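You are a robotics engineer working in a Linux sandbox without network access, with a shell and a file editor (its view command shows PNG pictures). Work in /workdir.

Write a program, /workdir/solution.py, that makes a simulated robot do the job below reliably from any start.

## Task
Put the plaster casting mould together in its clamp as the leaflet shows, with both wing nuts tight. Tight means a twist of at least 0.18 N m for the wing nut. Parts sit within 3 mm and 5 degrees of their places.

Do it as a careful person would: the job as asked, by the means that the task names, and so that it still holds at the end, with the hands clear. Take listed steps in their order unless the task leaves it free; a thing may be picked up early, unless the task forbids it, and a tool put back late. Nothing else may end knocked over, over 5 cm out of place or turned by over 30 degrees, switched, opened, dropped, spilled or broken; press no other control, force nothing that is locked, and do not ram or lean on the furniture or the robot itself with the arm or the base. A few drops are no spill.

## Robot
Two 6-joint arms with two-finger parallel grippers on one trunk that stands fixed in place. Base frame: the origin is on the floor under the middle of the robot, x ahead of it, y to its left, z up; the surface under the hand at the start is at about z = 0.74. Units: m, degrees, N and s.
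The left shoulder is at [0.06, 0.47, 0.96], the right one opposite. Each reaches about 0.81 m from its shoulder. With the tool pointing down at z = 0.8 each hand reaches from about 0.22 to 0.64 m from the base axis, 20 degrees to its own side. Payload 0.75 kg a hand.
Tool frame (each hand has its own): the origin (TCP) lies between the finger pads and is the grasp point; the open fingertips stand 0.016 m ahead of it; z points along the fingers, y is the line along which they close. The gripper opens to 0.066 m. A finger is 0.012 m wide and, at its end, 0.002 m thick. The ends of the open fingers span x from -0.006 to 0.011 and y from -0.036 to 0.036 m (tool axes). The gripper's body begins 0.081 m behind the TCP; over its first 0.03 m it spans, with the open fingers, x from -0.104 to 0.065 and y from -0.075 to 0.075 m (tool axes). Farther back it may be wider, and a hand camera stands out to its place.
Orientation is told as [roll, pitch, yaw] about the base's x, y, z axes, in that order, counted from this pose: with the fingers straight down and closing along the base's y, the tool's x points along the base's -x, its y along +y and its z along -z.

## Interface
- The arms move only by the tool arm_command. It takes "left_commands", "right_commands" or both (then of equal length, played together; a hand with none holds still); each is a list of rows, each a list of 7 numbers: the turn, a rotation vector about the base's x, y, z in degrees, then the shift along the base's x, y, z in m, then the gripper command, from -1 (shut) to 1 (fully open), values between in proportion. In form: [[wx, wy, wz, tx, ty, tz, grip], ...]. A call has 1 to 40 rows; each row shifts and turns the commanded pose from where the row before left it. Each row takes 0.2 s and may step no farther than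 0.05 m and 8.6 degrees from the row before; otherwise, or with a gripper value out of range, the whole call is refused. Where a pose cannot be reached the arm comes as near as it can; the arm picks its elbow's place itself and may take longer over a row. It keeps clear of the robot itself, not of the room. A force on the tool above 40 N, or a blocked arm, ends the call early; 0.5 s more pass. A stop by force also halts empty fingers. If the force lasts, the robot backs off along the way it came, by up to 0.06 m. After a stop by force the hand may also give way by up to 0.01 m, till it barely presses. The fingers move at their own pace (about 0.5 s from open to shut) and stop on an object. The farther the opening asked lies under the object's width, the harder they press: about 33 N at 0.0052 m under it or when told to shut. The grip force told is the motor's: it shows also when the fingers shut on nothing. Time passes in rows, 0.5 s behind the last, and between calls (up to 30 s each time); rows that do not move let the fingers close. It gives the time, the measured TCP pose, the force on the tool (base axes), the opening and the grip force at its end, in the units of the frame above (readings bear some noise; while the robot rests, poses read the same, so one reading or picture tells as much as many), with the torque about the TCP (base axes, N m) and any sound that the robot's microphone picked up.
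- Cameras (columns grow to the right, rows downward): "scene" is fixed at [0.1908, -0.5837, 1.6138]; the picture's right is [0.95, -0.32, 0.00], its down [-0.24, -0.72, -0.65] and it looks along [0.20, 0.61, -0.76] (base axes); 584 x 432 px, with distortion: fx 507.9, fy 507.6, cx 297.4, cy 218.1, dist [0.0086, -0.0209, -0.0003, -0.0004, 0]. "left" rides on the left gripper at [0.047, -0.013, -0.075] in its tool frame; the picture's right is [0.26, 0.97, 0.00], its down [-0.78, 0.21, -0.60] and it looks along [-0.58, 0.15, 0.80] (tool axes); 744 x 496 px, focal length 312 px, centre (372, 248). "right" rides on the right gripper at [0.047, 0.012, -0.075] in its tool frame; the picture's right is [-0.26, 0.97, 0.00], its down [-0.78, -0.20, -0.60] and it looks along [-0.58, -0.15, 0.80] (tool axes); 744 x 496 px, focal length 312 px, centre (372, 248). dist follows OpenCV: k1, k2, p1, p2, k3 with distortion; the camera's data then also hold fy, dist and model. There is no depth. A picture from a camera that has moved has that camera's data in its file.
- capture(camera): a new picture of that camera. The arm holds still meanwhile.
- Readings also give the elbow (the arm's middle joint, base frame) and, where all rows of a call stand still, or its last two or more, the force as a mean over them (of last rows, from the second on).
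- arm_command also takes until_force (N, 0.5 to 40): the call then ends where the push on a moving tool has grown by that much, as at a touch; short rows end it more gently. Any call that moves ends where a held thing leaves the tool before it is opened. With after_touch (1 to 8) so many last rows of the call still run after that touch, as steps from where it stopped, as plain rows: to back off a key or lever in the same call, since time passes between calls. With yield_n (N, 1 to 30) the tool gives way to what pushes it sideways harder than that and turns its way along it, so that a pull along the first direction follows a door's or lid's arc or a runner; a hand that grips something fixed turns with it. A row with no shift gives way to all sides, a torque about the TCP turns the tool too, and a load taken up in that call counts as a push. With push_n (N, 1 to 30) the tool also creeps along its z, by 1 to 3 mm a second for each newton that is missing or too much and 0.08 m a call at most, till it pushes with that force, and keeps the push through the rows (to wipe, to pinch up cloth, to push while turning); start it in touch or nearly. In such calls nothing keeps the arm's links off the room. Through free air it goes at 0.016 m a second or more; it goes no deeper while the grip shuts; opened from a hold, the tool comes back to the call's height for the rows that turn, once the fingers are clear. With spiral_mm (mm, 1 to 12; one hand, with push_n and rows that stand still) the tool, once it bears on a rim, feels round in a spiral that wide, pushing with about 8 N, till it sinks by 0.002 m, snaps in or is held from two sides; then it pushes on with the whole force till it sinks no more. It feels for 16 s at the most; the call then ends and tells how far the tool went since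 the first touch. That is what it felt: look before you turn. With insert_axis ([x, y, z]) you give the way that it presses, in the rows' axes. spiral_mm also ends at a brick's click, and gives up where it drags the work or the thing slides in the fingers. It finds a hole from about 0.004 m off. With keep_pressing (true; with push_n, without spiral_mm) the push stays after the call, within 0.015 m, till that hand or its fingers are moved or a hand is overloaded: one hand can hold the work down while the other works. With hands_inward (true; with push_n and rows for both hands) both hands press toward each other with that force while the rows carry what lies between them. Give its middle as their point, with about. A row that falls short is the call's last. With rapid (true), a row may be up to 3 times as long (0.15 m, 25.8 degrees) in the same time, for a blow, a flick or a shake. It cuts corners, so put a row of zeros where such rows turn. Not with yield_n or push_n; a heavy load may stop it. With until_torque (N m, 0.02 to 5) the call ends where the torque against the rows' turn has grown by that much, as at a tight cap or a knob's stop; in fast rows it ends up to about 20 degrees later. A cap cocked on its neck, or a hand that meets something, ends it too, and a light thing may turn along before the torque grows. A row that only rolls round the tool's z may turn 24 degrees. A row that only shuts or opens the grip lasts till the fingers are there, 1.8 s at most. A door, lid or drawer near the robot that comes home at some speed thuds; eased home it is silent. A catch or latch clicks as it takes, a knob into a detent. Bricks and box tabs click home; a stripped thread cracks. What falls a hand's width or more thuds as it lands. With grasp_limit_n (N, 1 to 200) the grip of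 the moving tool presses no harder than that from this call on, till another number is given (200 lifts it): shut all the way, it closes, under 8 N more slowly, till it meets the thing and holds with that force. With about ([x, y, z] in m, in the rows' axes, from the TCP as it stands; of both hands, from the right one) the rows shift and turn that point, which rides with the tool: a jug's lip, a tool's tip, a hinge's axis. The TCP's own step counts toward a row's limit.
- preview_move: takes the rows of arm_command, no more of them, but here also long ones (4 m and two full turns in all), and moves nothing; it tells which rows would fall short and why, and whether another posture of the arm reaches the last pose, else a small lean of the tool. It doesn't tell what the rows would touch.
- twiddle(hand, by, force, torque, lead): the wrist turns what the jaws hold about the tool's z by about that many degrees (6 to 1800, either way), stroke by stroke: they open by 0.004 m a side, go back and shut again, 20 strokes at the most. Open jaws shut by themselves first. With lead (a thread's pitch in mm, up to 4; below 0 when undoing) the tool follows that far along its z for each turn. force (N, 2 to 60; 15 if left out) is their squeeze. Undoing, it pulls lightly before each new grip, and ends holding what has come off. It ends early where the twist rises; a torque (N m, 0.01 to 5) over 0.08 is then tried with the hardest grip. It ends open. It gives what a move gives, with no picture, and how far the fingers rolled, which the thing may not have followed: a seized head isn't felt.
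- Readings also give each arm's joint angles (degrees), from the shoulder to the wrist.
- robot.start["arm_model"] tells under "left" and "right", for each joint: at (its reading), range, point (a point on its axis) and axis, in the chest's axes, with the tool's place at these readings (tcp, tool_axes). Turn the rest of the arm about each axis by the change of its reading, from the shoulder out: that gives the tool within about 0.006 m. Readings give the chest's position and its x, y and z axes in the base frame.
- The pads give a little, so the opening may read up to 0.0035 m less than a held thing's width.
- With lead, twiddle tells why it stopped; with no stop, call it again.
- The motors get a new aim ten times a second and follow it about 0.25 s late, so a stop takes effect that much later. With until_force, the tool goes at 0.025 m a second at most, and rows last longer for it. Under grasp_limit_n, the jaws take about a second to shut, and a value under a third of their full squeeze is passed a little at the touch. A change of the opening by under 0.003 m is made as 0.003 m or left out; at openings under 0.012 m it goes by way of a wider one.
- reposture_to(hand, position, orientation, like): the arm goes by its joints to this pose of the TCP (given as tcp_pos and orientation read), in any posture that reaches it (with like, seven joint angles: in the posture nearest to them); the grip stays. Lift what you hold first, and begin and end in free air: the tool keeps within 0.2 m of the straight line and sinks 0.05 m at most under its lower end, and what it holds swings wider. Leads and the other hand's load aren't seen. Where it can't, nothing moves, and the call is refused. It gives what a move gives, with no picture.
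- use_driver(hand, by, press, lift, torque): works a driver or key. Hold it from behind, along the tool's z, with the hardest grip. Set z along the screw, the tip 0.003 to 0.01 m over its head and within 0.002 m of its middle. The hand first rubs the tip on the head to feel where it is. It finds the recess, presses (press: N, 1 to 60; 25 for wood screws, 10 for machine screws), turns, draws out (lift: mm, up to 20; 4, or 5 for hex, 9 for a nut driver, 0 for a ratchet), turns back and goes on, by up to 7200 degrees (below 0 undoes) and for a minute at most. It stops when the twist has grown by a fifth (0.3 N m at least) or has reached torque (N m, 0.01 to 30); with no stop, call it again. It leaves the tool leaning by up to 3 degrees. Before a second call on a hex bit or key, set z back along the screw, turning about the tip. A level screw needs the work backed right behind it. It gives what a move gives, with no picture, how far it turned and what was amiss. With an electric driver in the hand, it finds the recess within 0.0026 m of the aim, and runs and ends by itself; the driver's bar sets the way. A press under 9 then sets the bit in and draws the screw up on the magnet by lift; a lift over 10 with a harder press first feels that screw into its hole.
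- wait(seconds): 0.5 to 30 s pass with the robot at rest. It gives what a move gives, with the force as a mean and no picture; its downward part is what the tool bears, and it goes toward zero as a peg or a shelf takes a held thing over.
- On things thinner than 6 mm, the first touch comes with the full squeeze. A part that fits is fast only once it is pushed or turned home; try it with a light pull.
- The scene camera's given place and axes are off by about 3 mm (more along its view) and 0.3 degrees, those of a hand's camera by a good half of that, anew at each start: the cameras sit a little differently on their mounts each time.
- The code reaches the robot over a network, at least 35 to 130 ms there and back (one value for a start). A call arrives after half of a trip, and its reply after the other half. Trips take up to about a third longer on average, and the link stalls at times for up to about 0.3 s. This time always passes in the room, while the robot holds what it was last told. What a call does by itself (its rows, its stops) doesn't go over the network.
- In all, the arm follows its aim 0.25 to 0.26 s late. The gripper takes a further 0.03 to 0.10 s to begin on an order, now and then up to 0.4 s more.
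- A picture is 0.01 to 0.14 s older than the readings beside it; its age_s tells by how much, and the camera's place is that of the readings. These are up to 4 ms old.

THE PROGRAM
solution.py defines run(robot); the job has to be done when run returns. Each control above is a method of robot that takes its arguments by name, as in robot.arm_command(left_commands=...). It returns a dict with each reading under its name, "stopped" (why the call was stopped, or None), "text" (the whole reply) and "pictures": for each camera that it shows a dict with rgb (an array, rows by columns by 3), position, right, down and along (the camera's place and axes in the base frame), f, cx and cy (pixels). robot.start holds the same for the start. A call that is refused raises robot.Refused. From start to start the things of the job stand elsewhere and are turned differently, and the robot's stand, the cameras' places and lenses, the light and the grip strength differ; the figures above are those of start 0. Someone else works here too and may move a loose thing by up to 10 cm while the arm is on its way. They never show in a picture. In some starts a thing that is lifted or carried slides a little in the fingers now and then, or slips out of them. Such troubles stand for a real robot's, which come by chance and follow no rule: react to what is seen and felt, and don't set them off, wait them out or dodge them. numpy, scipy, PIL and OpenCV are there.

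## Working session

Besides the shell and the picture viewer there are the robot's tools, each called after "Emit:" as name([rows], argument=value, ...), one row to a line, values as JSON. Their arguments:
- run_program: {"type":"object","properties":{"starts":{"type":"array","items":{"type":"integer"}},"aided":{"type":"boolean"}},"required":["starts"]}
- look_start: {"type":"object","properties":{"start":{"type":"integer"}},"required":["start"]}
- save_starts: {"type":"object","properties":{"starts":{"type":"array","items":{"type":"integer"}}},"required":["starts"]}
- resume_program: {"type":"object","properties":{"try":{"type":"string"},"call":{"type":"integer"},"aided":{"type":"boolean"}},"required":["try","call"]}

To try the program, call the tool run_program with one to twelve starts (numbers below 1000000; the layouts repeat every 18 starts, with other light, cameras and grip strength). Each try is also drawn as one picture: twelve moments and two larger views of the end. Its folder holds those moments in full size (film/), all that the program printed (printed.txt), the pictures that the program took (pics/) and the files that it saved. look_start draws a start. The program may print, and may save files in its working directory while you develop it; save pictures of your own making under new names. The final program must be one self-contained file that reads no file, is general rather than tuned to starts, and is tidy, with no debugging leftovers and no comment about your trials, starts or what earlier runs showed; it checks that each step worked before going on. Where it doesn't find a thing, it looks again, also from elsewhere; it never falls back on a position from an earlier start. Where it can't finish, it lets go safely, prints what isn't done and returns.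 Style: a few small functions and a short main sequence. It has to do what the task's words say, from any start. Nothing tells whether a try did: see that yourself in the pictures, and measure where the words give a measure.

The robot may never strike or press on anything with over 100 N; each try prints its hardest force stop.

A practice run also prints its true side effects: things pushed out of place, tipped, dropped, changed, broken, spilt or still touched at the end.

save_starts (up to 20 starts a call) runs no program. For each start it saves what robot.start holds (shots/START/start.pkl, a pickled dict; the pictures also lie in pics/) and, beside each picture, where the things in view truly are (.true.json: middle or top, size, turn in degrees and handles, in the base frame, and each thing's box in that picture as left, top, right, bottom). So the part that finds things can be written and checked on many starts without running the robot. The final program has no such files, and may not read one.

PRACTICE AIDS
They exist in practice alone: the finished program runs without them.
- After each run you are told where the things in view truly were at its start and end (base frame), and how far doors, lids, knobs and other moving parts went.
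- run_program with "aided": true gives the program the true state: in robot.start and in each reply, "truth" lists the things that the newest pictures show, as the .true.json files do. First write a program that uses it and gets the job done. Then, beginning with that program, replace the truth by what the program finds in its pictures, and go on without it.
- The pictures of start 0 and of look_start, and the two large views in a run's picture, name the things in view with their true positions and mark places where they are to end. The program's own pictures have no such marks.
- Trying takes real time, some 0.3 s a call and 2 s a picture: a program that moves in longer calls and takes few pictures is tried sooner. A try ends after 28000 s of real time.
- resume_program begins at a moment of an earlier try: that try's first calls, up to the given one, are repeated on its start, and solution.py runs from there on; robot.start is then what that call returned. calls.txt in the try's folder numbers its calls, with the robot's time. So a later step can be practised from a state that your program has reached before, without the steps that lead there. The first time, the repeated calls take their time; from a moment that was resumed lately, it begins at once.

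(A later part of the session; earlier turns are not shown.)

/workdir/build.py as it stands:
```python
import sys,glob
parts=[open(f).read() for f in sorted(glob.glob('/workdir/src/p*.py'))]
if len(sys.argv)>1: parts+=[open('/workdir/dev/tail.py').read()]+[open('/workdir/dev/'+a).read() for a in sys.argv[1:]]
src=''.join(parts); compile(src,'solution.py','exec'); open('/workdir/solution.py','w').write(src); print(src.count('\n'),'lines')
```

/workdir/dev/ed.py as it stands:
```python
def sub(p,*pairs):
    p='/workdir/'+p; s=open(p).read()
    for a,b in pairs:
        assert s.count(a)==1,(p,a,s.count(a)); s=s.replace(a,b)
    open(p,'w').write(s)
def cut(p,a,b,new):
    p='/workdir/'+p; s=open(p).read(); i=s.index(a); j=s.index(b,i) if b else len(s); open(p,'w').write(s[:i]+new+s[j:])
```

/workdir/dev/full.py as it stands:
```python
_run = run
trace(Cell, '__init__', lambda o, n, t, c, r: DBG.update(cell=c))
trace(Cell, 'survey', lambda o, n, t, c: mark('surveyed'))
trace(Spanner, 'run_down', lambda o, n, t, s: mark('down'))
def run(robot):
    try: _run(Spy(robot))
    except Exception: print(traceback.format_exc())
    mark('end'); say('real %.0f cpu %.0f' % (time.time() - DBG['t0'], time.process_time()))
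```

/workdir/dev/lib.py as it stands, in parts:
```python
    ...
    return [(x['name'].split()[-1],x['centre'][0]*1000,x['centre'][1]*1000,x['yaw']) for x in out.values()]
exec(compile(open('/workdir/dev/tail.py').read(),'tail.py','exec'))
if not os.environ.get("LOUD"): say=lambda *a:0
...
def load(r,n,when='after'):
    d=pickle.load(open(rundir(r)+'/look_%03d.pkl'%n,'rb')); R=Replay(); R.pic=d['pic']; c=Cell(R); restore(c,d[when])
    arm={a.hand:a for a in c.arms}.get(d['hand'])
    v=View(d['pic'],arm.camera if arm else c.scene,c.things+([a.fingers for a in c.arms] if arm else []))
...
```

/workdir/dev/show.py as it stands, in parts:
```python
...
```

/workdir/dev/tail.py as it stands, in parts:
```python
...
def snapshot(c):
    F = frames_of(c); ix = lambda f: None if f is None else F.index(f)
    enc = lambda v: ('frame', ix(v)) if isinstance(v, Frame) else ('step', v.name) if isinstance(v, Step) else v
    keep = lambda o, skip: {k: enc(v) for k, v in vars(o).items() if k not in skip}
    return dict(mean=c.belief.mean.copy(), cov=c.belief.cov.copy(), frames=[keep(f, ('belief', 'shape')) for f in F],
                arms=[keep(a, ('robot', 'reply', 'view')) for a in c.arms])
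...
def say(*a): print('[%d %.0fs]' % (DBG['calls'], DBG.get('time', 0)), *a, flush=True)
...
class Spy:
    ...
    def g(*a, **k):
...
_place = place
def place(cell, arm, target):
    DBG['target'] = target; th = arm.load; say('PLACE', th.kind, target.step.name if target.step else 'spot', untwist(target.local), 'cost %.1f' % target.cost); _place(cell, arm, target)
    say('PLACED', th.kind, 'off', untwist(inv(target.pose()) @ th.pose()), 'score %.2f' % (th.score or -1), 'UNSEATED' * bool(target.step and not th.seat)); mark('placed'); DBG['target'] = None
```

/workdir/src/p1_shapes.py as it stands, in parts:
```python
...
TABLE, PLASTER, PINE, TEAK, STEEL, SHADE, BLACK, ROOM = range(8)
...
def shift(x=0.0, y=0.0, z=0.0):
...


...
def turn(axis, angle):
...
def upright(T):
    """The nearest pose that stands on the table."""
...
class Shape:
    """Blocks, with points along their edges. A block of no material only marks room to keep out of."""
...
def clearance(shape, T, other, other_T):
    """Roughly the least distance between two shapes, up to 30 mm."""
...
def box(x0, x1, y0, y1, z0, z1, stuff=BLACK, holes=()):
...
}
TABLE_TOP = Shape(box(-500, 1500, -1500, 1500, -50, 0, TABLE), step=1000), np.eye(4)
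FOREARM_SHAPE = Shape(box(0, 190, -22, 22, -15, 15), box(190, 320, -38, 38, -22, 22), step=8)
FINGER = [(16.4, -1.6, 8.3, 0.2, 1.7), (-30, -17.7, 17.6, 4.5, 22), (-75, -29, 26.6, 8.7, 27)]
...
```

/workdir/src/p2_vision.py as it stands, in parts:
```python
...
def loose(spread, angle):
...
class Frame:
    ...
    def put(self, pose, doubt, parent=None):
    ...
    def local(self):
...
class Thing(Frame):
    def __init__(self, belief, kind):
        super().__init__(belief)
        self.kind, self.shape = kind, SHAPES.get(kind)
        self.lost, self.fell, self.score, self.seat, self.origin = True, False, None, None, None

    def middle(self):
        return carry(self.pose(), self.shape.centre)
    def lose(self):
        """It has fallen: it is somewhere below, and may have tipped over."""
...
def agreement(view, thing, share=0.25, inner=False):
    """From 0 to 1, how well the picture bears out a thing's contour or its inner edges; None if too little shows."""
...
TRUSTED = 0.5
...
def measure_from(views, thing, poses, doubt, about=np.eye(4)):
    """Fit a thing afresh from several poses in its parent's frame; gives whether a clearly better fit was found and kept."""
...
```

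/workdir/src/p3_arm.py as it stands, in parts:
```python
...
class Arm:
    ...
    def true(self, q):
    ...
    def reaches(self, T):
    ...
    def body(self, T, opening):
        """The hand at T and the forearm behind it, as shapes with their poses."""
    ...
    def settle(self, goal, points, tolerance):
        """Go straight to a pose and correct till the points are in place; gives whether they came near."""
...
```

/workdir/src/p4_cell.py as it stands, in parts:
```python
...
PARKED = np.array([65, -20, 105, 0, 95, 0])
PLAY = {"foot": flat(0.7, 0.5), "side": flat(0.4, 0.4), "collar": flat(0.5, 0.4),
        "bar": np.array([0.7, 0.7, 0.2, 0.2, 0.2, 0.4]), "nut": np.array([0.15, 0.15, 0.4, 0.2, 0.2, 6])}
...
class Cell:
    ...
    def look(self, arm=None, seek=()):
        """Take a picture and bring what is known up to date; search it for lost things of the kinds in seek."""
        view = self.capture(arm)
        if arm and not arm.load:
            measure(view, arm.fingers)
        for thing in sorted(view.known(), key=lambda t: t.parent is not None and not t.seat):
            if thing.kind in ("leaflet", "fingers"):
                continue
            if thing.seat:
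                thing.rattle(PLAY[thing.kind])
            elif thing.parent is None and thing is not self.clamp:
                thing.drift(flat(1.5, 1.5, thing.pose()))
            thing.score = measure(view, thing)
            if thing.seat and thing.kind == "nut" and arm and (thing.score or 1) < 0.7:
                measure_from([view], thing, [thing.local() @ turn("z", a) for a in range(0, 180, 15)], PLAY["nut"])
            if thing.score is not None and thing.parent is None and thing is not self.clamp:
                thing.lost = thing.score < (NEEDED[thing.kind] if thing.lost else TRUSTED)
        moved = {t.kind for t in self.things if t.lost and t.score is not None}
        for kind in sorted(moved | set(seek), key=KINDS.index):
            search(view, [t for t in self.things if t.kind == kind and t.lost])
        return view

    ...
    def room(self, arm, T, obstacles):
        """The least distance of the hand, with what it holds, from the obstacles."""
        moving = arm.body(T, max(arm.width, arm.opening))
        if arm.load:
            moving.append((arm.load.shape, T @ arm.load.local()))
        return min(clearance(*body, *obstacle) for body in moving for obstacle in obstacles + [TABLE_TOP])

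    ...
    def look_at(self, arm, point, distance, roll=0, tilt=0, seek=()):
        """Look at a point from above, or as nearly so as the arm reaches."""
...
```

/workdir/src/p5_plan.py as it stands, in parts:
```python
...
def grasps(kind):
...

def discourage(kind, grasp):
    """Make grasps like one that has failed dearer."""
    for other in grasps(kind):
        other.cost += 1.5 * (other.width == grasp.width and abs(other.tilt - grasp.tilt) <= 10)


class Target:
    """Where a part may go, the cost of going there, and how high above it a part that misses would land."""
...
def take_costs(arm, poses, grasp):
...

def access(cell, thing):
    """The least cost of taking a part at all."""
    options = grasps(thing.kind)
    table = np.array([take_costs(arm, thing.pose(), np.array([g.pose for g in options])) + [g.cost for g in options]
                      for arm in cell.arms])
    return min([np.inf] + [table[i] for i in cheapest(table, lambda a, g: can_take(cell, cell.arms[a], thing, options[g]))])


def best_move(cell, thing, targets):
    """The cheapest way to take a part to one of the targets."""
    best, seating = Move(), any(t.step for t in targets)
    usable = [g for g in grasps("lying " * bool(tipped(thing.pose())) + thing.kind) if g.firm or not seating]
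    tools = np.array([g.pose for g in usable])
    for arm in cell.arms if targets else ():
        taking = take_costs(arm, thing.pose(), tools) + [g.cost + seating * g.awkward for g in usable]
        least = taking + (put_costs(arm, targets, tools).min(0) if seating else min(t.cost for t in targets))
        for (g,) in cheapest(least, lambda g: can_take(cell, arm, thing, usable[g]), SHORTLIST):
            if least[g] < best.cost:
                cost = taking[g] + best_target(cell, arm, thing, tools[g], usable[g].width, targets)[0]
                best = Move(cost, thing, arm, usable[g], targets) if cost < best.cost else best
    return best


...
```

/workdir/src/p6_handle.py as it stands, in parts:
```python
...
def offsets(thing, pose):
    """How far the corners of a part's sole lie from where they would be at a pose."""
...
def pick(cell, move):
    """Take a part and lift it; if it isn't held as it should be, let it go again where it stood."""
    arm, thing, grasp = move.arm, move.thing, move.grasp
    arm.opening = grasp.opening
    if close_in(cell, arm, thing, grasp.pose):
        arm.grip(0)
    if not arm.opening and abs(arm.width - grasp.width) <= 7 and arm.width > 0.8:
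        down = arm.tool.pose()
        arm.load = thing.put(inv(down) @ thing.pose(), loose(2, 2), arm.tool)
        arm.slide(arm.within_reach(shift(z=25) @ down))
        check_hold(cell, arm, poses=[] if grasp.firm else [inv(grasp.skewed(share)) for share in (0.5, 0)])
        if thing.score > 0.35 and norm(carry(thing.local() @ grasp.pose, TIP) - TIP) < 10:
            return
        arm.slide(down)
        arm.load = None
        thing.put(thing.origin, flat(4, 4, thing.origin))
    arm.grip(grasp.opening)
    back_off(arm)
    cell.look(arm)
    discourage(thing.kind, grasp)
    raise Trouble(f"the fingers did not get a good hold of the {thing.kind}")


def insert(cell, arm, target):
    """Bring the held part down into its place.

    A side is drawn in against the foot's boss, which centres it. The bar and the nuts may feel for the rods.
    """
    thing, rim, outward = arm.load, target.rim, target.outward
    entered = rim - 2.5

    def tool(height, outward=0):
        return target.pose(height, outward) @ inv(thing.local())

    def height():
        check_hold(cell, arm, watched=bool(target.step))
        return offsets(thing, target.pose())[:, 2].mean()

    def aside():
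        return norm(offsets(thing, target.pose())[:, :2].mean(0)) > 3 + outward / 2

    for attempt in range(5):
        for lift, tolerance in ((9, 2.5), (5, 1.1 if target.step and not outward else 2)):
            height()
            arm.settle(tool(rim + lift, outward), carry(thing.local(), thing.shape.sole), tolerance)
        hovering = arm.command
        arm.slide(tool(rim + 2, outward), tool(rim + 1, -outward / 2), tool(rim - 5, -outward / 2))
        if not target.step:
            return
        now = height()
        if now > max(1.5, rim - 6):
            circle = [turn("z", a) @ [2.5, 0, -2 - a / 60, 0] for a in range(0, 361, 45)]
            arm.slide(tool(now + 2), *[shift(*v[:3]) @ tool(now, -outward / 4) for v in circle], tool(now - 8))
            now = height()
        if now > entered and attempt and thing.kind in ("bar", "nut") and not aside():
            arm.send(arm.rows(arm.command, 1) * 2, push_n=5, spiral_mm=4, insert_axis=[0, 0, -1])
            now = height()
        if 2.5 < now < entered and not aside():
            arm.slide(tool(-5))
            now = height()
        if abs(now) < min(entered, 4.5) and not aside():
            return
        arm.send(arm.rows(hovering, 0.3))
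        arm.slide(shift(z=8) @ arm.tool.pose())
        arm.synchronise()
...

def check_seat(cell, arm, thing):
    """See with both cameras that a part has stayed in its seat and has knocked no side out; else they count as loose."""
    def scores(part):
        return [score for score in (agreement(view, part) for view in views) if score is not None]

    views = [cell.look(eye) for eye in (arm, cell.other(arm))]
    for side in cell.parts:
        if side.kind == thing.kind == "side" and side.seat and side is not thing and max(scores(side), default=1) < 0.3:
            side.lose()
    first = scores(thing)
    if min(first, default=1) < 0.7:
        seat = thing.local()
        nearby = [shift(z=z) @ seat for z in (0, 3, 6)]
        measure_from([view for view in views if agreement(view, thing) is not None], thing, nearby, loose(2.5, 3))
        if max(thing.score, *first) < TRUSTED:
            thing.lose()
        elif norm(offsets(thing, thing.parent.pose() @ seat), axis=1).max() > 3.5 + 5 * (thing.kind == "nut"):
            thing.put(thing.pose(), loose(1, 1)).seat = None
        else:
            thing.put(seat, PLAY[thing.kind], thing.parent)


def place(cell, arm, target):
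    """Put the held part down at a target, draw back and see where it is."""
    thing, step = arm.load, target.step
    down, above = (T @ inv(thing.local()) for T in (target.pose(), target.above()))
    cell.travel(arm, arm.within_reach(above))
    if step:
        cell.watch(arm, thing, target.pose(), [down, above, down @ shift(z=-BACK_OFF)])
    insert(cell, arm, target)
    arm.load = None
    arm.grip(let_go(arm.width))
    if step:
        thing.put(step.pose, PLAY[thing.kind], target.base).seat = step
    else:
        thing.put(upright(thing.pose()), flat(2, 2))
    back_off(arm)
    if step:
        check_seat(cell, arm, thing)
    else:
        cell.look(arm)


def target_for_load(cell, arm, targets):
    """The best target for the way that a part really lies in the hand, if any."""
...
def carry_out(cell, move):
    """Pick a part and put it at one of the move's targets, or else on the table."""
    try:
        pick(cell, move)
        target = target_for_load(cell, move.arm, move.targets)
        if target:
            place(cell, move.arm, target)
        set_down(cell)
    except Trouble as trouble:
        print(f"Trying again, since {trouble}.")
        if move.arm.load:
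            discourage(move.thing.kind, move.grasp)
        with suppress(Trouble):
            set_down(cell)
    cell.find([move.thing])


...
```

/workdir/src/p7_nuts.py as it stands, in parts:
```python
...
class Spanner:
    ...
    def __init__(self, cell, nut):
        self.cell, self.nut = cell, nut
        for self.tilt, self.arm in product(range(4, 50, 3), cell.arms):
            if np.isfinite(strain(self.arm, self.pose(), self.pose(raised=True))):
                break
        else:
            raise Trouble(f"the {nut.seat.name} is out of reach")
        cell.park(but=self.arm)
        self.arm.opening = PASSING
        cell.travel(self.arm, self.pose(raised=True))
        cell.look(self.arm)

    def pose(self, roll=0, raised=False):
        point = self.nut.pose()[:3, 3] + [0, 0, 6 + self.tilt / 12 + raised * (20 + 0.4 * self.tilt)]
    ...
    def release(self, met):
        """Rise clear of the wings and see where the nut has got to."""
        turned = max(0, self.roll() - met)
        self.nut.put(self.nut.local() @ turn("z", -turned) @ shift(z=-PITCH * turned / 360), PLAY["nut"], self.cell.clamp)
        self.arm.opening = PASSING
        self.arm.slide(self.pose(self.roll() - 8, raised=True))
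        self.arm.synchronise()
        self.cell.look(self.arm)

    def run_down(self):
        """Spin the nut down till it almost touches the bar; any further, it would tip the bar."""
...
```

```bash
cd /workdir/dev; cat > /tmp/p.py <<'E'
from ed import *
sub('src/p1_shapes.py',('''TABLE_TOP = Shape(box(-500, 1500, -1500, 1500, -50, 0, TABLE), step=1000), np.eye(4)
''','''TABLE_AND_TRUNK = [(Shape(box(-500, 1500, -1500, 1500, -50, 0, TABLE), box(-500, 178, -1500, 1500, 0, 140), step=1000), np.eye(4))]
'''))
sub('src/p2_vision.py',('''        self.lost, self.fell, self.score, self.seat, self.origin = True, False, None, None, None
''','''        self.lost, self.fell, self.score, self.seat, self.origin = True, False, None, None, None
        self.failures = Counter()
'''))
sub('src/p4_cell.py',('obstacles + [TABLE_TOP])','obstacles + TABLE_AND_TRUNK)'),
('''            if thing.seat and thing.kind == "nut" and arm and (thing.score or 1) < 0.7:
                measure_from([view], thing, [thing.local() @ turn("z", a) for a in range(0, 180, 15)], PLAY["nut"])
''',''))
sub('src/p5_plan.py',('+ [TABLE_TOP]','+ TABLE_AND_TRUNK'),
('''def discourage(kind, grasp):
    """Make grasps like one that has failed dearer."""
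    for other in grasps(kind):
        other.cost += 1.5 * (other.width == grasp.width and abs(other.tilt - grasp.tilt) <= 10)


''',''),
('''def access(cell''','''def discourage(move):
    """Make moves like one that has failed dearer."""
    move.thing.failures[move.arm] += 1
    for grasp in grasps(move.thing.kind):
        grasp.cost += grasp.width == move.grasp.width and abs(grasp.tilt - move.grasp.tilt) <= 10


def access(cell'''),
('''        taking = take_costs(arm, thing.pose(), tools) + [g.cost + seating * g.awkward for g in usable]
''','''        taking = take_costs(arm, thing.pose(), tools) + [g.cost + seating * g.awkward for g in usable] + thing.failures[arm]
'''))
sub('src/p6_handle.py',('+ [TABLE_TOP]','+ TABLE_AND_TRUNK'),
('''    discourage(thing.kind, grasp)
''',''),
('''    """Bring the held part down into its place.
''','''    """Bring the held part down into its place, unless it has turned in the hand so that this is out of reach.
'''),
('''            height()
            arm.settle(''','''            height()
            if target.step and not arm.reaches(tool(rim + lift, outward)):
                return False
            arm.settle('''),
('''        if not target.step:
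            return
''','''        if not target.step:
            return True
'''),
('''and not aside():
            return
''','''and not aside():
            return True
'''),
('''    insert(cell, arm, target)
    arm.load = None
''','''    if not insert(cell, arm, target):
        return
    arm.load = None
'''),
('thing.put(step.pose, PLAY[thing.kind], target.base)','thing.put(step.pose @ upright(inv(step.pose) @ target.local), PLAY[thing.kind], target.base)'),
('''        target = target_for_load(cell, move.arm, move.targets)
        if target:
            place(cell, move.arm, target)
''','''        for _ in range(4):
            target = move.arm.load and target_for_load(cell, move.arm, move.targets)
            if target:
                place(cell, move.arm, target)
'''),
('''        if move.arm.load:
            discourage(move.thing.kind, move.grasp)
''','''        discourage(move)
'''))
cut('src/p6_handle.py','def check_seat(','def place(','''def gone(cell, thing):
    """Whether several new viewpoints agree that a part is not in its seat."""
    scores = (thing.score for roll, arm in product((0, 70), cell.arms) if cell.look_at(arm, thing.middle(), 230, roll, 10))
    return all(score < 0.4 for score in scores if score is not None)


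def check_seat(cell, arm, thing):
    """See with both cameras that a part has stayed in its seat and has knocked no side out; else they count as loose."""
    def scores(part):
        return [score for score in (agreement(view, part) for view in views) if score is not None]

    views, seat = [cell.look(eye) for eye in (arm, cell.other(arm))], thing.local()
    doubtful = [part for part in cell.parts if part.seat and part is not thing and part.kind == thing.kind == "side"
                and max(scores(part), default=1) < 0.3]
    if min(scores(thing), default=1) < 0.7:
        nearby = [shift(z=z) @ seat for z in (0, 3, 6)]
        measure_from([view for view in views if agreement(view, thing) is not None], thing, nearby, loose(2.5, 3))
        moved = norm(offsets(thing, thing.parent.pose() @ seat), axis=1).max() > 3.5 + 5 * (thing.kind == "nut")
        if moved and thing.score >= TRUSTED:
            thing.put(thing.pose(), loose(1, 1)).seat = None
        else:
            thing.put(seat, PLAY[thing.kind], thing.parent)
            doubtful += [thing] * bool(thing.score < TRUSTED)
    for part in doubtful:
        if gone(cell, part):
            part.lose()


''')
sub('src/p7_nuts.py',('''        cell.look(self.arm)

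    def pose(''','''        self.look()

    def look(self):
        """See where the nut is; it may have turned by any angle."""
        view, nut = self.cell.look(self.arm), self.nut
        if (nut.score or 1) < 0.7:
            measure_from([view], nut, [nut.local() @ turn("z", a) for a in range(0, 180, 15)], PLAY["nut"])

    def pose('''),('''        self.cell.look(self.arm)

    def run_down''','''        self.look()

    def run_down'''))
sub('dev/tail.py',("if k not in skip}","if k not in skip and k != 'failures'}"),
("_place(cell, arm, target)\n","_place(cell, arm, target)\n    if arm.load: say('RETARGET'); return\n"))
E
PYTHONPATH=.:$PYTHONPATH python /tmp/p.py; grep -n TABLE_TOP ../src/* *.py; cat t7.py; cat > /tmp/s.py <<'E'
from lib import *
for n,r in ((118,'42.67'),(117,'42.67'),(116,'42.67'),(207,'42.60'),(206,'42.60'),(209,'42.60'),(212,'42.60'),(252,'42.60'),(211,'42.60')):
    c,a,v,d=load(r,n); T=a.tool.pose(); print(r,n,[clearance(*b,*TABLE_AND_TRUNK[0]).round(1) for b in a.body(T,66)])
a=c.arms[0]; print(c.room(a,a.true(PARKED),[]))
E
PYTHONPATH=.:$PYTHONPATH python /tmp/s.py
```

```text
t8.py:8:    print(desc(g),'dir %.0f'%np.degrees(np.arctan2(T[1,2],T[0,2])),arm.aim(T).round(),[(n,u.kind,round(float(cl),1)) for n,b in enumerate(arm.body(T@shift(z=-6),g.opening)) for u in c.things if u is not t for cl in [clearance(*b,u.shape,u.pose())] if cl<12],round(clearance(gripper(g.opening,'left'),T@shift(z=-6),*TABLE_TOP),1))
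from lib import *
import os
OFF={'side':180,'bar':90,'nut':90}
if not os.path.exists('/tmp/fixed.pkl'):
    out={}
    for s in range(18):
        st=pickle.load(open(f'/workdir/shots/{s}/start.pkl','rb')); pic=st['pictures']['scene']; B=Belief()
        cam=Frame(B).put(camera_pose(pic),loose(3,.3)); things=[Thing(B,k) for k in ('clamp','leaflet')]; v=View(pic,cam,things)
        for t in things: search(v,[t])
        out[s]=[None if t.anchor is None else t.pose() for t in things]
    pickle.dump(out,open('/tmp/fixed.pkl','wb'))
FIX=pickle.load(open('/tmp/fixed.pkl','rb'))
def virtual(s):
    c=Cell(Replay())
    for t,T in zip(c.things,FIX[s]):
        if T is not None: t.put(T,FIRM); t.lost=False
    for k,x,y,a in truths(s):
        t=next(t for t in c.things if t.kind==k and t.lost); t.put(shift(x,y)@turn('z',a+OFF.get(k,0))@shift(*-t.shape.centre[:2]),FIRM); t.lost=False
    return c
FIX[15][0]=shift(535,100); FIX[1][0]=shift(580,50)
def desc(g): return 't%d'%abs(g.tilt)+('/s%d'%g.slant if g.slant else '')+('/l%d'%g.lean if g.lean else '')+('/hub' if g.width in (18,10) else '')+('/hi' if g.at[2,3]>57.9 and g.cost-(g.tilt/30)**2-abs(g.slant)/4-abs(g.lean)/3>1 else '')
if __name__=='__main__':
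  say=lambda *a:0
  for s in map(int,sys.argv[1:]):
    c=virtual(s); C=c.clamp.pose(); out=[]; t0=time.time()
    def carry_out(c,m):
        end=best_target(c,m.arm,m.thing,m.grasp.pose,m.grasp.width,m.targets)[1]; out.append('EARLY %s %s %.0f %s'%(m.thing.kind,m.arm.hand[0],m.cost,desc(m.grasp))); m.thing.put(end.pose(),FIRM)
    import lib; lib.carry_out=carry_out; fetch_early(c)
    for step in STEPS:
        for k in range(3):
            cand=[t for t in c.things if t.kind==step.kind and not t.seat]; places=seats(c,step)
            try: m=plan(c,cand,places)
            except Trouble: t=cand[0]; out.append(t.kind.upper()+'-FAIL'+str(t.middle().round())); t.put(step.pose,FIRM,places[0].base).seat=step; break
            t=m.thing; end=best_target(c,m.arm,t,m.grasp.pose,m.grasp.width,m.targets)[1]
            out.append('%s%s %s %.0f %s'%(t.kind[0],'' if end.step else '*',m.arm.hand[0],m.cost,desc(m.grasp))+(' L%d'%(2*end.cost) if end.step and end.cost else '')+(' M%d'%c.margin if c.margin<5 else ''))
            if end.step: t.put(step.pose,FIRM,end.base).seat=step; break
            t.put(end.pose(),FIRM)
    print(s,C[:2,3].round(),' | '.join(out),'%.0fs'%(time.time()-t0),flush=True)
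42.67 118 [np.float64(-28.3), np.float64(30.0)]
42.67 117 [np.float64(-31.3), np.float64(30.0)]
42.67 116 [np.float64(-29.8), np.float64(30.0)]
42.60 207 [np.float64(17.8), np.float64(-13.4)]
42.60 206 [np.float64(17.6), np.float64(-13.6)]
42.60 209 [np.float64(-57.3), np.float64(30.0)]
42.60 212 [np.float64(-32.4), np.float64(30.0)]
42.60 252 [np.float64(-20.5), np.float64(30.0)]
42.60 211 [np.float64(-23.6), np.float64(30.0)]
30.0
```

```bash
cd /workdir/dev; (python t7.py 0 1 2 3 4 5 6 7 8 > /tmp/o1.txt 2>&1 &) ; python t7.py 9 10 11 12 13 14 15 16 17 > /tmp/o2.txt 2>&1; sleep 20; cat /tmp/o1.txt /tmp/o2.txt
```

```text
0 [490.  -2.] f l 2 t20 | s r 4 t35 | s* r 4 t5 | s l 1 t15 | s* r 7 t25/l5 | s r 1 t15 | s* l 11 t20/l-20 | s l 1 t15 | c l 1 t15 | b l 2 t30 | n r 4 t35 | n r 1 t10 18s
1 [580.  50.] f l 3 t30 | s l 11 t30/l-5 L12 | s* r 4 t5 | s l 1 t25 | s* r 10 t5 | s l 7 t40/l-5 | s* r 6 t20 | s l 2 t20 | c l 2 t30 | b l 6 t40 | n l 1 t20 | n r 3 t30 20s
2 [488.  -1.] f l 1 t20 | s r 4 t30 | s* r 4 t0 | s l 1 t15 | s r 2 t10 | s* l 6 t35 | s l 1 t15 | c l 1 t15 | b l 2 t30 | n* r 3 t0 | n l 0 t10 | n r 1 t15 14s
3 [537. -56.] f l 20 t55 | s r 5 t30/l-5 | s r 3 t35 | s r 1 t15 | s r 1 t15 | c l 4 t35 | b* l 14 t20/l-10/hub | b r 2 t30 | n r 3 t35 | n r 5 t25/hub 13s
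4 [535. 252.] EARLY nut l 11 t40/l5 | f l 0 t5 | s l 1 t15 | s l 2 t15 | s* r 3 t5 | s l 0 t0 | s* r 4 t20 | s l 0 t5 | c l 0 t5 | b* l 11 t5/l-5/hub | b l 0 t5 | n l 0 t5 | n l 0 t5 11s
5 [487.   1.] f l 1 t15 | s r 4 t30 | s l 1 t15 | s r 1 t15 | s* r 6 t40 | s l 1 t15 | c l 2 t15 | b l 2 t25 | n* r 3 t5 | n l 0 t10 | n r 0 t10 10s
6 [482.  -4.] f l 1 t15 | s r 3 t30 | s r 4 t35 | s r 1 t10 | s* r 12 t55/s-10/l5 | s r 1 t10 | c l 1 t15 | b* l 13 t40/s16 | b l 2 t30 | n l 0 t10 | n r 0 t10 8s
7 [585.  92.] f l 2 t20 | s* r 11 t5 | s l 8 t30/l-5 L6 | s* r 4 t0 | s l 1 t20 | s l 4 t35 | s* r 4 t5 | s l 1 t20 | c l 1 t20 | b* l 12 t40/s-12 | b l 4 t35 | n l 1 t15 | n l 6 t40 29s
8 [525. -42.] f r 1 t15 | s r 4 t30/l5 | s r 3 t35 | s r 2 t15 | s* r 10 t25/l15 | s r 1 t15 | c l 3 t30 | b* l 5 t15 | b r 2 t30 | n r 3 t35 | n r 1 t10 8s
9 [ 481. -101.] f r 0 t5 | s r 1 t15 | s r 1 t10 | s r 0 t5 | s r 1 t10 | c l 4 t35 | b l 7 t40 | n r 1 t20 | n r 0 t5 8s
10 [487. 106.] EARLY side l 7 t45 | EARLY nut l 9 t20/l-15 | f l 0 t0 | s l 1 t15 | s l 2 t0 | s* r 3 t5 | s l 0 t10 | s* r 4 t10 | s l 0 t5 | c l 0 t5 | b l 0 t5 | n l 0 t5 | n r 2 t25 14s
11 [487.   4.] EARLY side r 16 t55/s-20/hi | f l 1 t15 | s r 4 t30/l5 | s l 1 t15 | s r 1 t15 | s r 1 t15 | c l 1 t15 | b l 2 t25 | n* r 3 t5 | n l 0 t5 | n r 1 t10 10s
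12 [541. -47.] f r 3 t35 | s r 6 t30/l5 L3 | s r 4 t35 | s r 2 t15 | s* r 10 t20/l-15 | s r 1 t15 | c l 4 t35 | b* l 5 t15 | b r 2 t30 | n l 1 t25 | n r 1 t10 15s
13 [485. 103.] f l 0 t0 | s l 1 t15 | s* r 3 t5 | s l 0 t5 | s* r 3 t0 | s l 0 t10 | s* r 6 t35 | s l 0 t5 | c l 0 t5 | b l 1 t25 | n* r 3 t5 | n l 0 t5 | n r 1 t25 16s
14 [497. 149.] f l 0 t5 | s* r 3 t5 | s l 0 t5 | s* r 3 t5 | s l 0 t5 | s* r 3 t15 | s l 0 t5 | s* l 15 t20/s10/l20 | s l 0 t5 | c l 0 t5 | b l 0 t5 | n l 0 t5 | n l 1 t10 18s
15 [535. 100.] EARLY side l 11 t55/s10 | f l 1 t10 | s l 2 t30 | s* r 3 t5 | s l 0 t5 | s* r 4 t5 | s l 1 t25 | s* r 3 t5 | s l 1 t15 | c l 0 t5 | b l 1 t20 | n l 4 t35/l-5 | n r 3 t30 13s
16 [489. 151.] f l 0 t5 | s l 0 t5 | s* r 3 t5 | s l 0 t5 | s* r 3 t5 | s l 0 t0 | s* r 7 t50 | s l 0 t5 | c l 0 t5 | b l 0 t5 | n* r 4 t20 | n l 0 t5 | n r 6 t35/hub 18s
17 [538.  48.] f l 1 t20 | s l 6 t35/l5 | s* r 3 t0 | s l 1 t15 | s r 4 t35 | s* r 5 t25 | s l 1 t15 | c l 1 t15 | b l 2 t30 | n l 1 t25 | n r 2 t25 17s
```

```bash
cd /workdir; cat >> dev/full.py <<'E'
_run2 = run
def run(robot):
    _run2(robot); print(' ' * 2500)
E
python build.py full.py
```

```text
1793 lines
```

Emit:
run_program(starts=[60,61,67,70,55,57,62,66], aided=true)

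```text
start 60: the program ran to its end; ended at 1219 s after 679 calls; force stops 0; side effects: none; picture: runs/044_start60/film.png
truly, at the start (base frame, m): mould foot middle [0.338, 0.238, 0.754], turned 84.0 degrees; mould side middle [0.517, -0.194, 0.775], turned 62.0 degrees; mould side middle [0.576, -0.311, 0.775], turned 154.0 degrees; mould side middle [0.667, -0.062, 0.775], turned -100.0 degrees; mould side middle [0.334, -0.271, 0.775], turned -12.0 degrees; pouring collar middle [0.443, 0.43, 0.751], turned 149.0 degrees; clamp bar middle [0.659, 0.129, 0.746], turned 91.0 degrees; wing nut middle [0.396, -0.153, 0.75], turned -3.0 degrees; wing nut middle [0.316, -0.057, 0.75], turned -174.0 degrees
truly, at the end (base frame, m): mould foot middle [0.485, 0.0, 0.772], turned 0.0 degrees; mould side middle [0.486, -0.03, 0.807], turned 0.0 degrees; mould side middle [0.455, -0.001, 0.807], turned -90.0 degrees; mould side middle [0.485, 0.03, 0.807], turned -180.0 degrees; pouring collar middle [0.486, -0.001, 0.847], turned 0.0 degrees; clamp bar middle [0.485, -0.001, 0.864], turned 90.0 degrees; wing nut middle [0.485, -0.085, 0.88], turned -106.0 degrees; wing nut middle [0.485, 0.085, 0.88], turned -167.0 degrees

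start 61: the program ran to its end; ended at 438 s after 179 calls; force stops 0; side effects: none; picture: runs/044_start61/film.png
truly, at the start (base frame, m): mould foot middle [0.38, 0.238, 0.754], turned -66.0 degrees; mould side middle [0.527, -0.052, 0.775], turned -26.0 degrees; mould side middle [0.435, -0.245, 0.775], turned -134.0 degrees; mould side middle [0.541, -0.302, 0.775], turned -113.0 degrees; mould side middle [0.523, -0.153, 0.775], turned 109.0 degrees; pouring collar middle [0.527, 0.418, 0.751], turned -25.0 degrees; clamp bar middle [0.726, 0.434, 0.746], turned 58.0 degrees; wing nut middle [0.314, -0.046, 0.75], turned -65.0 degrees; wing nut middle [0.465, 0.099, 0.75], turned 22.0 degrees
truly, at the end (base frame, m): mould foot middle [0.586, 0.099, 0.772], turned 0.0 degrees; mould side middle [0.527, -0.052, 0.775], turned -26.0 degrees; mould side middle [0.555, 0.1, 0.807], turned -90.0 degrees; mould side middle [0.586, 0.129, 0.807], turned 180.0 degrees; mould side middle [0.597, -0.156, 0.755], turned 110.0 degrees; pouring collar middle [0.527, 0.418, 0.751], turned -25.0 degrees; clamp bar middle [0.726, 0.434, 0.746], turned 58.0 degrees; wing nut middle [0.314, -0.046, 0.75], turned -65.0 degrees; wing nut middle [0.465, 0.099, 0.75], turned 22.0 degrees

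start 67: the program ran to its end; ended at 1263 s after 766 calls; force stops 1, the hardest at 40 N; side effects: none; picture: runs/044_start67/film.png
truly, at the start (base frame, m): mould foot middle [0.465, 0.308, 0.754], turned 86.0 degrees; mould side middle [0.612, -0.021, 0.775], turned -155.0 degrees; mould side middle [0.333, -0.088, 0.775], turned 129.0 degrees; mould side middle [0.473, -0.051, 0.775], turned -49.0 degrees; mould side middle [0.515, -0.15, 0.775], turned -174.0 degrees; pouring collar middle [0.567, 0.566, 0.751], turned 99.0 degrees; clamp bar middle [0.725, 0.395, 0.746], turned -12.0 degrees; wing nut middle [0.26, -0.132, 0.75], turned -111.0 degrees; wing nut middle [0.625, -0.249, 0.75], turned 164.0 degrees
truly, at the end (base frame, m): mould foot middle [0.486, 0.099, 0.772], turned 90.0 degrees; mould side middle [0.456, 0.099, 0.807], turned -90.0 degrees; mould side middle [0.486, 0.129, 0.807], turned 180.0 degrees; mould side middle [0.486, 0.069, 0.807], turned 0.0 degrees; pouring collar middle [0.487, 0.098, 0.847], turned 0.0 degrees; clamp bar middle [0.485, 0.099, 0.864], turned -90.0 degrees; wing nut middle [0.485, 0.185, 0.88], turned -94.0 degrees; wing nut middle [0.485, 0.015, 0.88], turned 49.0 degrees

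start 70: the program ran to its end; ended at 1210 s after 672 calls; force stops 0; side effects: none; picture: runs/044_start70/film.png
truly, at the start (base frame, m): mould foot middle [0.343, 0.307, 0.754], turned 65.0 degrees; mould side middle [0.304, -0.208, 0.775], turned 132.0 degrees; mould side middle [0.311, 0.04, 0.775], turned 118.0 degrees; mould side middle [0.727, -0.149, 0.775], turned -172.0 degrees; mould side middle [0.477, -0.181, 0.775], turned 112.0 degrees; pouring collar middle [0.381, 0.533, 0.751], turned 33.0 degrees; clamp bar middle [0.559, 0.402, 0.746], turned 118.0 degrees; wing nut middle [0.469, -0.021, 0.75], turned -30.0 degrees; wing nut middle [0.609, -0.045, 0.75], turned -173.0 degrees
truly, at the end (base frame, m): mould foot middle [0.486, 0.149, 0.772], turned 0.0 degrees; mould side middle [0.486, 0.119, 0.807], turned 0.0 degrees; mould side middle [0.517, 0.15, 0.807], turned 90.0 degrees; mould side middle [0.456, 0.149, 0.807], turned -90.0 degrees; mould side middle [0.486, 0.18, 0.807], turned 180.0 degrees; pouring collar middle [0.486, 0.15, 0.847], turned -90.0 degrees; clamp bar middle [0.486, 0.149, 0.864], turned 90.0 degrees; wing nut middle [0.485, 0.235, 0.88], turned 49.0 degrees; wing nut middle [0.485, 0.065, 0.88], turned 141.0 degrees

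start 55: the program ran to its end; ended at 784 s after 330 calls; force stops 0; side effects: none; picture: runs/044_start55/film.png
truly, at the start (base frame, m): mould foot middle [0.481, 0.252, 0.754], turned 154.0 degrees; mould side middle [0.579, -0.138, 0.775], turned -86.0 degrees; mould side middle [0.432, -0.034, 0.775], turned 154.0 degrees; mould side middle [0.567, -0.354, 0.775], turned 164.0 degrees; mould side middle [0.323, -0.118, 0.775], turned -125.0 degrees; pouring collar middle [0.476, 0.444, 0.751], turned 51.0 degrees; clamp bar middle [0.661, 0.426, 0.746], turned 56.0 degrees; wing nut middle [0.597, -0.271, 0.75], turned 16.0 degrees; wing nut middle [0.445, 0.037, 0.75], turned 45.0 degrees
truly, at the end (base frame, m): mould foot middle [0.586, 0.049, 0.772], turned 90.0 degrees; mould side middle [0.585, 0.02, 0.807], turned -1.0 degrees; mould side middle [0.739, 0.05, 0.751], turned 99.0 degrees; mould side middle [0.616, 0.049, 0.807], turned 90.0 degrees; mould side middle [0.586, 0.079, 0.807], turned -180.0 degrees; pouring collar middle [0.476, 0.444, 0.751], turned 51.0 degrees; clamp bar middle [0.661, 0.426, 0.746], turned 56.0 degrees; wing nut middle [0.597, -0.271, 0.75], turned 16.0 degrees; wing nut middle [0.445, 0.037, 0.75], turned 45.0 degrees

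start 57: the program ran to its end; ended at 1238 s after 745 calls; force stops 0; side effects: none; picture: runs/044_start57/film.png
truly, at the start (base frame, m): mould foot middle [0.502, 0.153, 0.754], turned -168.0 degrees; mould side middle [0.383, -0.014, 0.775], turned -22.0 degrees; mould side middle [0.393, -0.311, 0.775], turned 148.0 degrees; mould side middle [0.682, -0.22, 0.775], turned 38.0 degrees; mould side middle [0.5, -0.306, 0.775], turned -57.0 degrees; pouring collar middle [0.547, 0.311, 0.751], turned -114.0 degrees; clamp bar middle [0.67, 0.225, 0.746], turned 88.0 degrees; wing nut middle [0.709, -0.348, 0.75], turned 34.0 degrees; wing nut middle [0.609, -0.486, 0.75], turned -32.0 degrees
truly, at the end (base frame, m): mould foot middle [0.536, -0.049, 0.772], turned -180.0 degrees; mould side middle [0.536, -0.079, 0.807], turned 0.0 degrees; mould side middle [0.506, -0.049, 0.807], turned -90.0 degrees; mould side middle [0.536, -0.019, 0.807], turned 180.0 degrees; pouring collar middle [0.537, -0.05, 0.847], turned -90.0 degrees; clamp bar middle [0.536, -0.051, 0.864], turned -90.0 degrees; wing nut middle [0.535, -0.135, 0.88], turned -15.0 degrees; wing nut middle [0.535, 0.035, 0.88], turned -43.0 degrees

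start 62: the program ran to its end; ended at 927 s after 414 calls; force stops 0; side effects: none; picture: runs/044_start62/film.png
truly, at the start (base frame, m): mould foot middle [0.36, -0.131, 0.754], turned 132.0 degrees; mould side middle [0.608, -0.47, 0.775], turned -87.0 degrees; mould side middle [0.486, -0.381, 0.775], turned -140.0 degrees; mould side middle [0.679, -0.237, 0.775], turned 89.0 degrees; mould side middle [0.317, -0.313, 0.775], turned 153.0 degrees; pouring collar middle [0.445, 0.29, 0.751], turned -69.0 degrees; clamp bar middle [0.664, 0.297, 0.746], turned -163.0 degrees; wing nut middle [0.372, -0.409, 0.75], turned 32.0 degrees; wing nut middle [0.492, -0.271, 0.75], turned -156.0 degrees
truly, at the end (base frame, m): mould foot middle [0.535, -0.05, 0.772], turned 90.0 degrees; mould side middle [0.536, -0.02, 0.807], turned 180.0 degrees; mould side middle [0.566, -0.05, 0.807], turned 90.0 degrees; mould side middle [0.505, -0.05, 0.807], turned -90.0 degrees; mould side middle [0.535, -0.081, 0.807], turned 0.0 degrees; pouring collar middle [0.536, -0.051, 0.847], turned 0.0 degrees; clamp bar middle [0.497, -0.054, 0.864], turned -94.0 degrees; wing nut middle [0.372, -0.409, 0.75], turned 32.0 degrees; wing nut middle [0.492, -0.271, 0.75], turned -156.0 degrees

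start 66: the program ran to its end; ended at 1242 s after 507 calls; force stops 1, the hardest at 40 N; side effects: none; picture: runs/044_start66/film.png
truly, at the start (base frame, m): mould foot middle [0.393, 0.135, 0.754], turned -93.0 degrees; mould side middle [0.402, -0.267, 0.775], turned -141.0 degrees; mould side middle [0.329, -0.181, 0.775], turned 179.0 degrees; mould side middle [0.509, -0.277, 0.775], turned -68.0 degrees; mould side middle [0.72, -0.341, 0.775], turned -98.0 degrees; pouring collar middle [0.35, 0.292, 0.751], turned 39.0 degrees; clamp bar middle [0.613, 0.225, 0.746], turned -77.0 degrees; wing nut middle [0.444, -0.403, 0.75], turned 63.0 degrees; wing nut middle [0.42, 0.024, 0.75], turned -5.0 degrees
truly, at the end (base frame, m): mould foot middle [0.535, -0.05, 0.772], turned 180.0 degrees; mould side middle [0.535, -0.08, 0.807], turned -1.0 degrees; mould side middle [0.502, -0.283, 0.755], turned -176.0 degrees; mould side middle [0.442, -0.111, 0.76], turned -15.0 degrees; mould side middle [0.722, -0.344, 0.775], turned -95.0 degrees; pouring collar middle [0.35, 0.292, 0.751], turned 39.0 degrees; clamp bar middle [0.613, 0.225, 0.746], turned -77.0 degrees; wing nut middle [0.444, -0.403, 0.75], turned 63.0 degrees; wing nut middle [0.42, 0.024, 0.75], turned -5.0 degrees
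```

```bash
cd /workdir/dev; for s in 61 55 62 66 67 57; do python ev.py 44.$s | cut -c1-1500; done
```

```text
== 044_start61 survey 22 | 34#12 foot l t-20/w42 (8,0) | 65#25 side r t5/w16 * 
  !! Trying again, since the side has slipped out of the hand.
  | 80#30 side r t-10/w16 * () | 103#36 side l t-20/w16 (4,1) | 140#49 side r t-10/w16 * () | 160#55 side l t-20/w16 (0) 
  !! Stopped: the side is out of reach. Not done: right side, front side, collar, bar, left wing nut, right wing nut, tightening.
  real 784 cpu 193
== 044_start55 survey 24 | 33#13 foot l t35/w42 (2,-0) | 64#26 side l t30/l-5/w16 * () | 91#34 side l t30/l-5/w16 (0) UNSEATED 
  !! Trying again, since the fingers did not get a good hold of the side.
  
  !! Trying again, since the fingers did not get a good hold of the side.
  
  !! Trying again, since the side is not where it was.
  
  !! Trying again, since the fingers did not get a good hold of the side.
  
  !! Trying again, since the side is not where it was.
  
  !! Trying again, since the side is not where it was.
  | 178#65 side r t-5/w16 * () | 199#71 side l t30/l-5/w16 (1) | 229#82 side r t5/w16 * () | 252#88 side l t-35/w16 (5,1) | 284#101 side r t-20/w16 * () | 306#107 side l t45/w16 (6,0) 
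  !! Stopped: a side has tipped over out of reach. Not done: front side, collar, bar, left wing nut, right wing nut, tightening.
  real 1238 cpu 280
== 044_start62 survey 22 | 31#12 foot r t-15/w42 (4,0) | 64#25 side r t30/l5/w16 (0) | 104#40 side r t35/w16 (7,0) | 137#53 side r t15/w16 (2,0) | 170#66 side r t25/l15/w16 * () | 192#72 side r t-15/w16 (0) | 219#83 collar l t35/w24 (4,5,10,10,10,0) | 272#104 bar l t-15/w50 * () | 294#110 bar r t30/w50 
  !! Trying again, since the bar has slipped out of the hand.
  
  !! Stopped: the bar was not found. Not done: bar, left wing nut, right wing nut, tightening.
  real 1373 cpu 271
== 044_start66 survey 31 | 43#16 foot r t-35/w42 (4,4,4,13,5,4,6,14,7,0) | 110#45 side r t-10/w16 
  !! Trying again, since the side has slipped out of the hand.
  | 172#69 side r t10/w16 (0) | 201#80 side r t25/l5/w16 * () | 220#86 side r t25/l5/w16 * () | 241#92 side r t25/l5/w16 * () | 259#98 side r t25/l5/w16 * () | 277#104 side r t25/l5/w16 * () | 296#110 side r t25/l5/w16 * () | 314#116 side r t25/l5/w16 * () | 332#122 side r t25/l5/w16 * () | 352#128 side r t25/l5/w16 * () | 371#134 side r t25/l5/w16 * () | 390#140 side r t25/l5/w16 * () | 408#146 side r t25/l5/w16 * () | 427#152 side r t25/l5/w16 * () | 447#158 side r t25/l5/w16 * () 
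  !! Trying again, since the side has slipped out of the hand.
  [478 STOP : force on tool passed its limit at 40 N ] 
  !! Trying again, since the fingers did not get a good hold of the side.
  | 491#171 side r t10/l15/w16 * 
  !! Trying again, since the side has slipped out of the hand.
  
  !! Trying again, since the fingers did not get a good hold of the side.
  
  !! Stopped: the left side could not be put in place. Not done: left side, right side, front side, collar, bar, left wing nut, right wing nut, tightening.
  real 1907 cpu 630
== 044_start67 survey 24 | 34#13 foot l t5/w42 (4,0) | 71#26 side l t-15/w16 (0) | 100#37 side r t5/w16 * () | 121#43 side l t5/w16 (3,0) | 151#56 side r t0/w16 * () | 174#62 side l t-10/w16 (6,1) | 206#75 side r t-35/w16 * () | 230#81 side l t5/w16 (0) | 258#92 collar l t5/w24 (4,0) | 290#105 bar l t-25/w50 (23,11,0) 
  !! Trying again, since the nut is not where it was.
  | 326#122 nut r t5/w38 * () | 347#128 nut l t5/w38 (7,-0) | 378#141 nut r t-30/w38 (7,-0) | 403 l-nut l t4 g8.06: 7.4 6.7 6.0 5.3 4.6 3.9 3.4 2.9 2.4 1.7 1.5 | 476 r-nut l t13 g7.45: 7.1 6.5 5.9 5.2 4.6 3.9 3.3 2.7 2.4 [542 STOP : force on tool passed its limit at 40 N ] 1.7 1.6 | 564 r-nut l t13 g1.73: 1.3 0.3 -0.3 -0.6 -1.3 | 696 l-nut l t4 g1.41: 0.4 -0.0 | 742 r-nut l t13 g-0.46: -0.3 | 755 l-nut l t4 g0.21: 0.1 
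  !! The mould is together and both wing nuts are tight.
  real 1817 cpu 335
== 044_start57 survey 18 | 30#10 foot l t45/w42 (9,0) | 64#23 side r t-30/l-5/w16 (3,4,3) | 97#38 side r t35/w16 (-0) | 125#49 side r t-15/w16 (2,0) | 157#62 side r t-15/w16 (6,0) | 188#75 collar l t35/w24 (4,1) | 225#88 bar l t15/l-10/w10 * () | 249#95 bar r t-30/w50 (26,18,0) | 284#110 nut r t-35/w38 (1) | 316#123 nut r t-25/w18 (6,0) | 341 l-nut l t19 g7.78: 7.1 6.7 6.2 5.3 5.0 4.1 3.7 3.2 2.6 2.1 1.5 | 425 r-nut r t4 g7.66: 7.0 6.4 5.8 5.3 4.8 4.3 3.9 3.3 2.9 2.2 1.3 | 508 r-nut r t4 g1.06: -0.2 -0.2 | 558 l-nut l t19 g0.97: 0.7 0.1 0.5 -0.0 0.0 0.4 -0.4 -0.1 | 718 r-nut r t4 g0.01: -0.7 | 732 l-nut l t19 g-0.04: -0.0 
  !! The mould is together and both wing nuts are tight.
  real 1766 cpu 289
```

```bash
cd /workdir/dev; cat > lg.sh <<'E'
#!/bin/bash
# lg.sh RUN.START from to [exclude regex]
d=$(printf '/workdir/runs/%03d_start%s' ${1%.*} ${1#*.})
awk -F'[][ ]' -v a=$2 -v b=$3 '/^\[/{n=$2} n>=a && n<=b' $d/printed.txt | sed 's/sc \(0...\)[0-9]*/sc \1/; s/  */ /g; s/jump.*//; s/\[ /[/g; s/ le[0-9]*//; s/^\[\([0-9]*\) [0-9]*s\]/\1/' | cut -c1-170 | grep -vE "${4:-MARK}"
E
chmod +x lg.sh; ./lg.sh 44.55 55 135 "MARK"
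```

```text
57 look 24ft cl85 le81 si98 nu79 
59 settle 2 calls miss [0. -0.6 1. ] max 0.7 q [59. 45. 71. -26. 46. -130.]
60 look 25ft cl87 le81 si100 
61 settle 1 calls miss [-0.7 0.2 -0.5] max 0.7 q [58. 49. 67. -25. 45. -131.]
64 look 26ft cl85 le81 si78 nu68 
64 held w 17.1 sc 0.78 [-24.9 41.6 60.4 41.9 -9.2 -171.3] err [3.9 -2.4 -0.1]
64 PICK sideft t30 s0 l-5 w16 w 17.1 in hand [-2. -0.8 -0.3 -2.3 2.7 4.2] score 0.78
64 PLACE side back side [0.3 0. 10.8 9.4 -9.4 -89.6] cost 6.0
70 look 27ft cl90 le81 fo99 si37 nu85 
71 look 28 right cl86 fo92 co66 si73 si100 
71 held w 16.3 sc 0.80 [-21.5 38.1 65.4 36.4 -3.1 -173.7] off [16.2 -2. 24.9] rot [-4. -4.4 1.5] err [2.5 -0.8 0.5]
71 RETARGET
71 PLACE side spot [401.1 165.1 0. 0. 0. 120. ] cost 13.5
74 look 29ft le81 si83 nu94 
74 held w 16.3 sc 0.83 [-21.3 38. 65.4 36.4 -2.8 -173.9] off [-0.7 0.1 18.3] rot [-0.1 0.2 -0.7] err [5.4 -0.9 0.3]
75 settle 1 calls miss [0.8 0.5 -1.5] max 1.5 q [47. 46. 69. -0. 90. -10.]
76 look 30ft le81 si84 nu92 
76 held w 16.3 sc 0.84 [-21.3 37.7 65.5 36.4 -2.5 -173.8] off [-0.5 -1.2 10.2] rot [-0.4 -0. -0.4] err [5.5 -1. 0.2]
78 settle 2 calls miss [1.7 -0.1 1.9] max 1.9 q [47. 47. 68. -0. 90. -9.]
82 look 31ft cl99 le81 fo81 si97 nu82 
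82 PLACED side off [-4. -0.2 0. -0. -0. -0.2] score 0.97 
82 PLAN side at [377.2 146.7 35. ]ft t30 s0 l-5 w16 cost 11.0 seat margin 5 6.6s
85 look 32ft cl95 le81 si99 nu88 
86 settle 1 calls miss [-0.8 -0.6 0.2] max 1.0 q [47. 56. 49. 0. 107. -14.]
87 look 33ft le81 si99 nu88 
88 settle 1 calls miss [0.3 -0.3 -0.4] max 0.5 q [47. 54. 56. 0. 101. -14.]
91 look 34ft le81 si88 nu94 
91 held w 17.5 sc 0.87 [-25.8 42.4 59.7 43.8 -10.4 -170.5] err [4.8 -0.9 -0.6]
91 PICK sideft t30 s0 l-5 w16 w 17.5 in hand [-1.4 -0.9 0.1 -3.1 1.4 4.2] score 0.88
91 PLACE side back side [0.3 0. 10.8 9.4 -9.4 -89.6] cost 6.0
96 look 35ft cl93 le81 fo100 si62 nu58 
97 look 36 right cl84 fo90 co67 si84 si100 
97 held w 16.7 sc 0.83 [-24.2 40.2 62.2 40.7 -7. -171.6] off [12.3 -2.2 24.9] rot [-2.1 -2. 0.8] err [2.3 -0.9 -0.1]
99 settle 2 calls miss [-1.2 -0.1 -0.1] max 1.2 q [32. 63. 30. 18. 60. 119.]
100 look 37ft cl96 le81 fo100 si67 nu91 
101 look 38 right cl82 fo92 co63 si84 si100 
101 held w 16.7 sc 0.83 [-23.9 39.8 63. 40.1 -6.1 -171.9] off [6.2 -0.5 15.6] rot [-0.6 -0.6 0.3] err [2.8 -1. -0.2]
102 settle 1 calls miss [-1.2 0.6 -1.3] max 1.5 q [32. 64. 28. 18. 61. 119.]
104 look 39ft cl91 le81 fo99 si66 nu93 
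105 look 40 right cl83 fo91 co63 si71 si100 
105 held w 16.7 sc 0.70 [-23.5 39.2 63.7 39.6 -5. -172.1] off [0.7 1.7 0.4] rot [-0.5 -0.7 0.5] err [3. -1.1 0.5]
108 look 41ft cl90 le81 fo100 si0 nu84 
109 look 42 right cl80 fo89 co58 si7 si100 
109 PLACED side off [-1.2 -4.1 0.1 -8.7 -1.9 -0.4] score 0.73 UNSEATED
109 PLAN side at [612.3 50.1 64.7]ft t20 s0 l-20 w16 cost 22.1 SPOT margin 5 4.9s
112 look 43ft cl92 le81 fo99 si75 nu72 
113 settle 1 calls miss [0.3 -1.7 -3.3] max 2.1 q [34. 52. 52. 10. 45. 116.]
114 look 44ft cl92 le81 fo100 si69 nu79 
115 settle 1 calls miss [-1. 0.4 -0.5] max 1.1 q [34. 57. 46. 9. 46. 118.]
119 look 45ft cl91 le81 fo100 si75 nu91 
Trying again, since the fingers did not get a good hold of the side.
119 PLAN side at [605.5 51. 64.7]ft t25 s0 l-10 w16 cost 22.9 SPOT margin 5 4.9s
121 look 46ft cl92 le81 fo97 nu82 
123 settle 2 calls miss [-0.3 0.5 1.1] max 0.7 q [31. 59. 38. 21. 60. 112.]
124 look 47ft cl90 le81 fo92 nu91 
125 settle 1 calls miss [0.3 0.6 -0.8] max 0.7 q [31. 64. 31. 20. 61. 113.]
129 look 48ft cl93 le81 fo90 nu72 
Trying again, since the fingers did not get a good hold of the side.
129 PLAN side at [605.6 51. 64.7]ft t-35 s20 l0 w16 cost 25.6 SPOT margin 5 4.7s
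132 look 49ft cl71 le81 fo82 si?0 si62 
Trying again, since the side is not where it was.
134 look 50 scene cl88 fo97 co94 ba90 si98 si97 si? si86 nu?21 nu?42 6.2s
```

```bash
cd /workdir/dev; sed -i 's/s\/ le\[0-9\]\*\/\//s\/ le[0-9][0-9]*\/\//' lg.sh; python show.py 44.55 39,40,41,42 2
```

```text
(no output)
```

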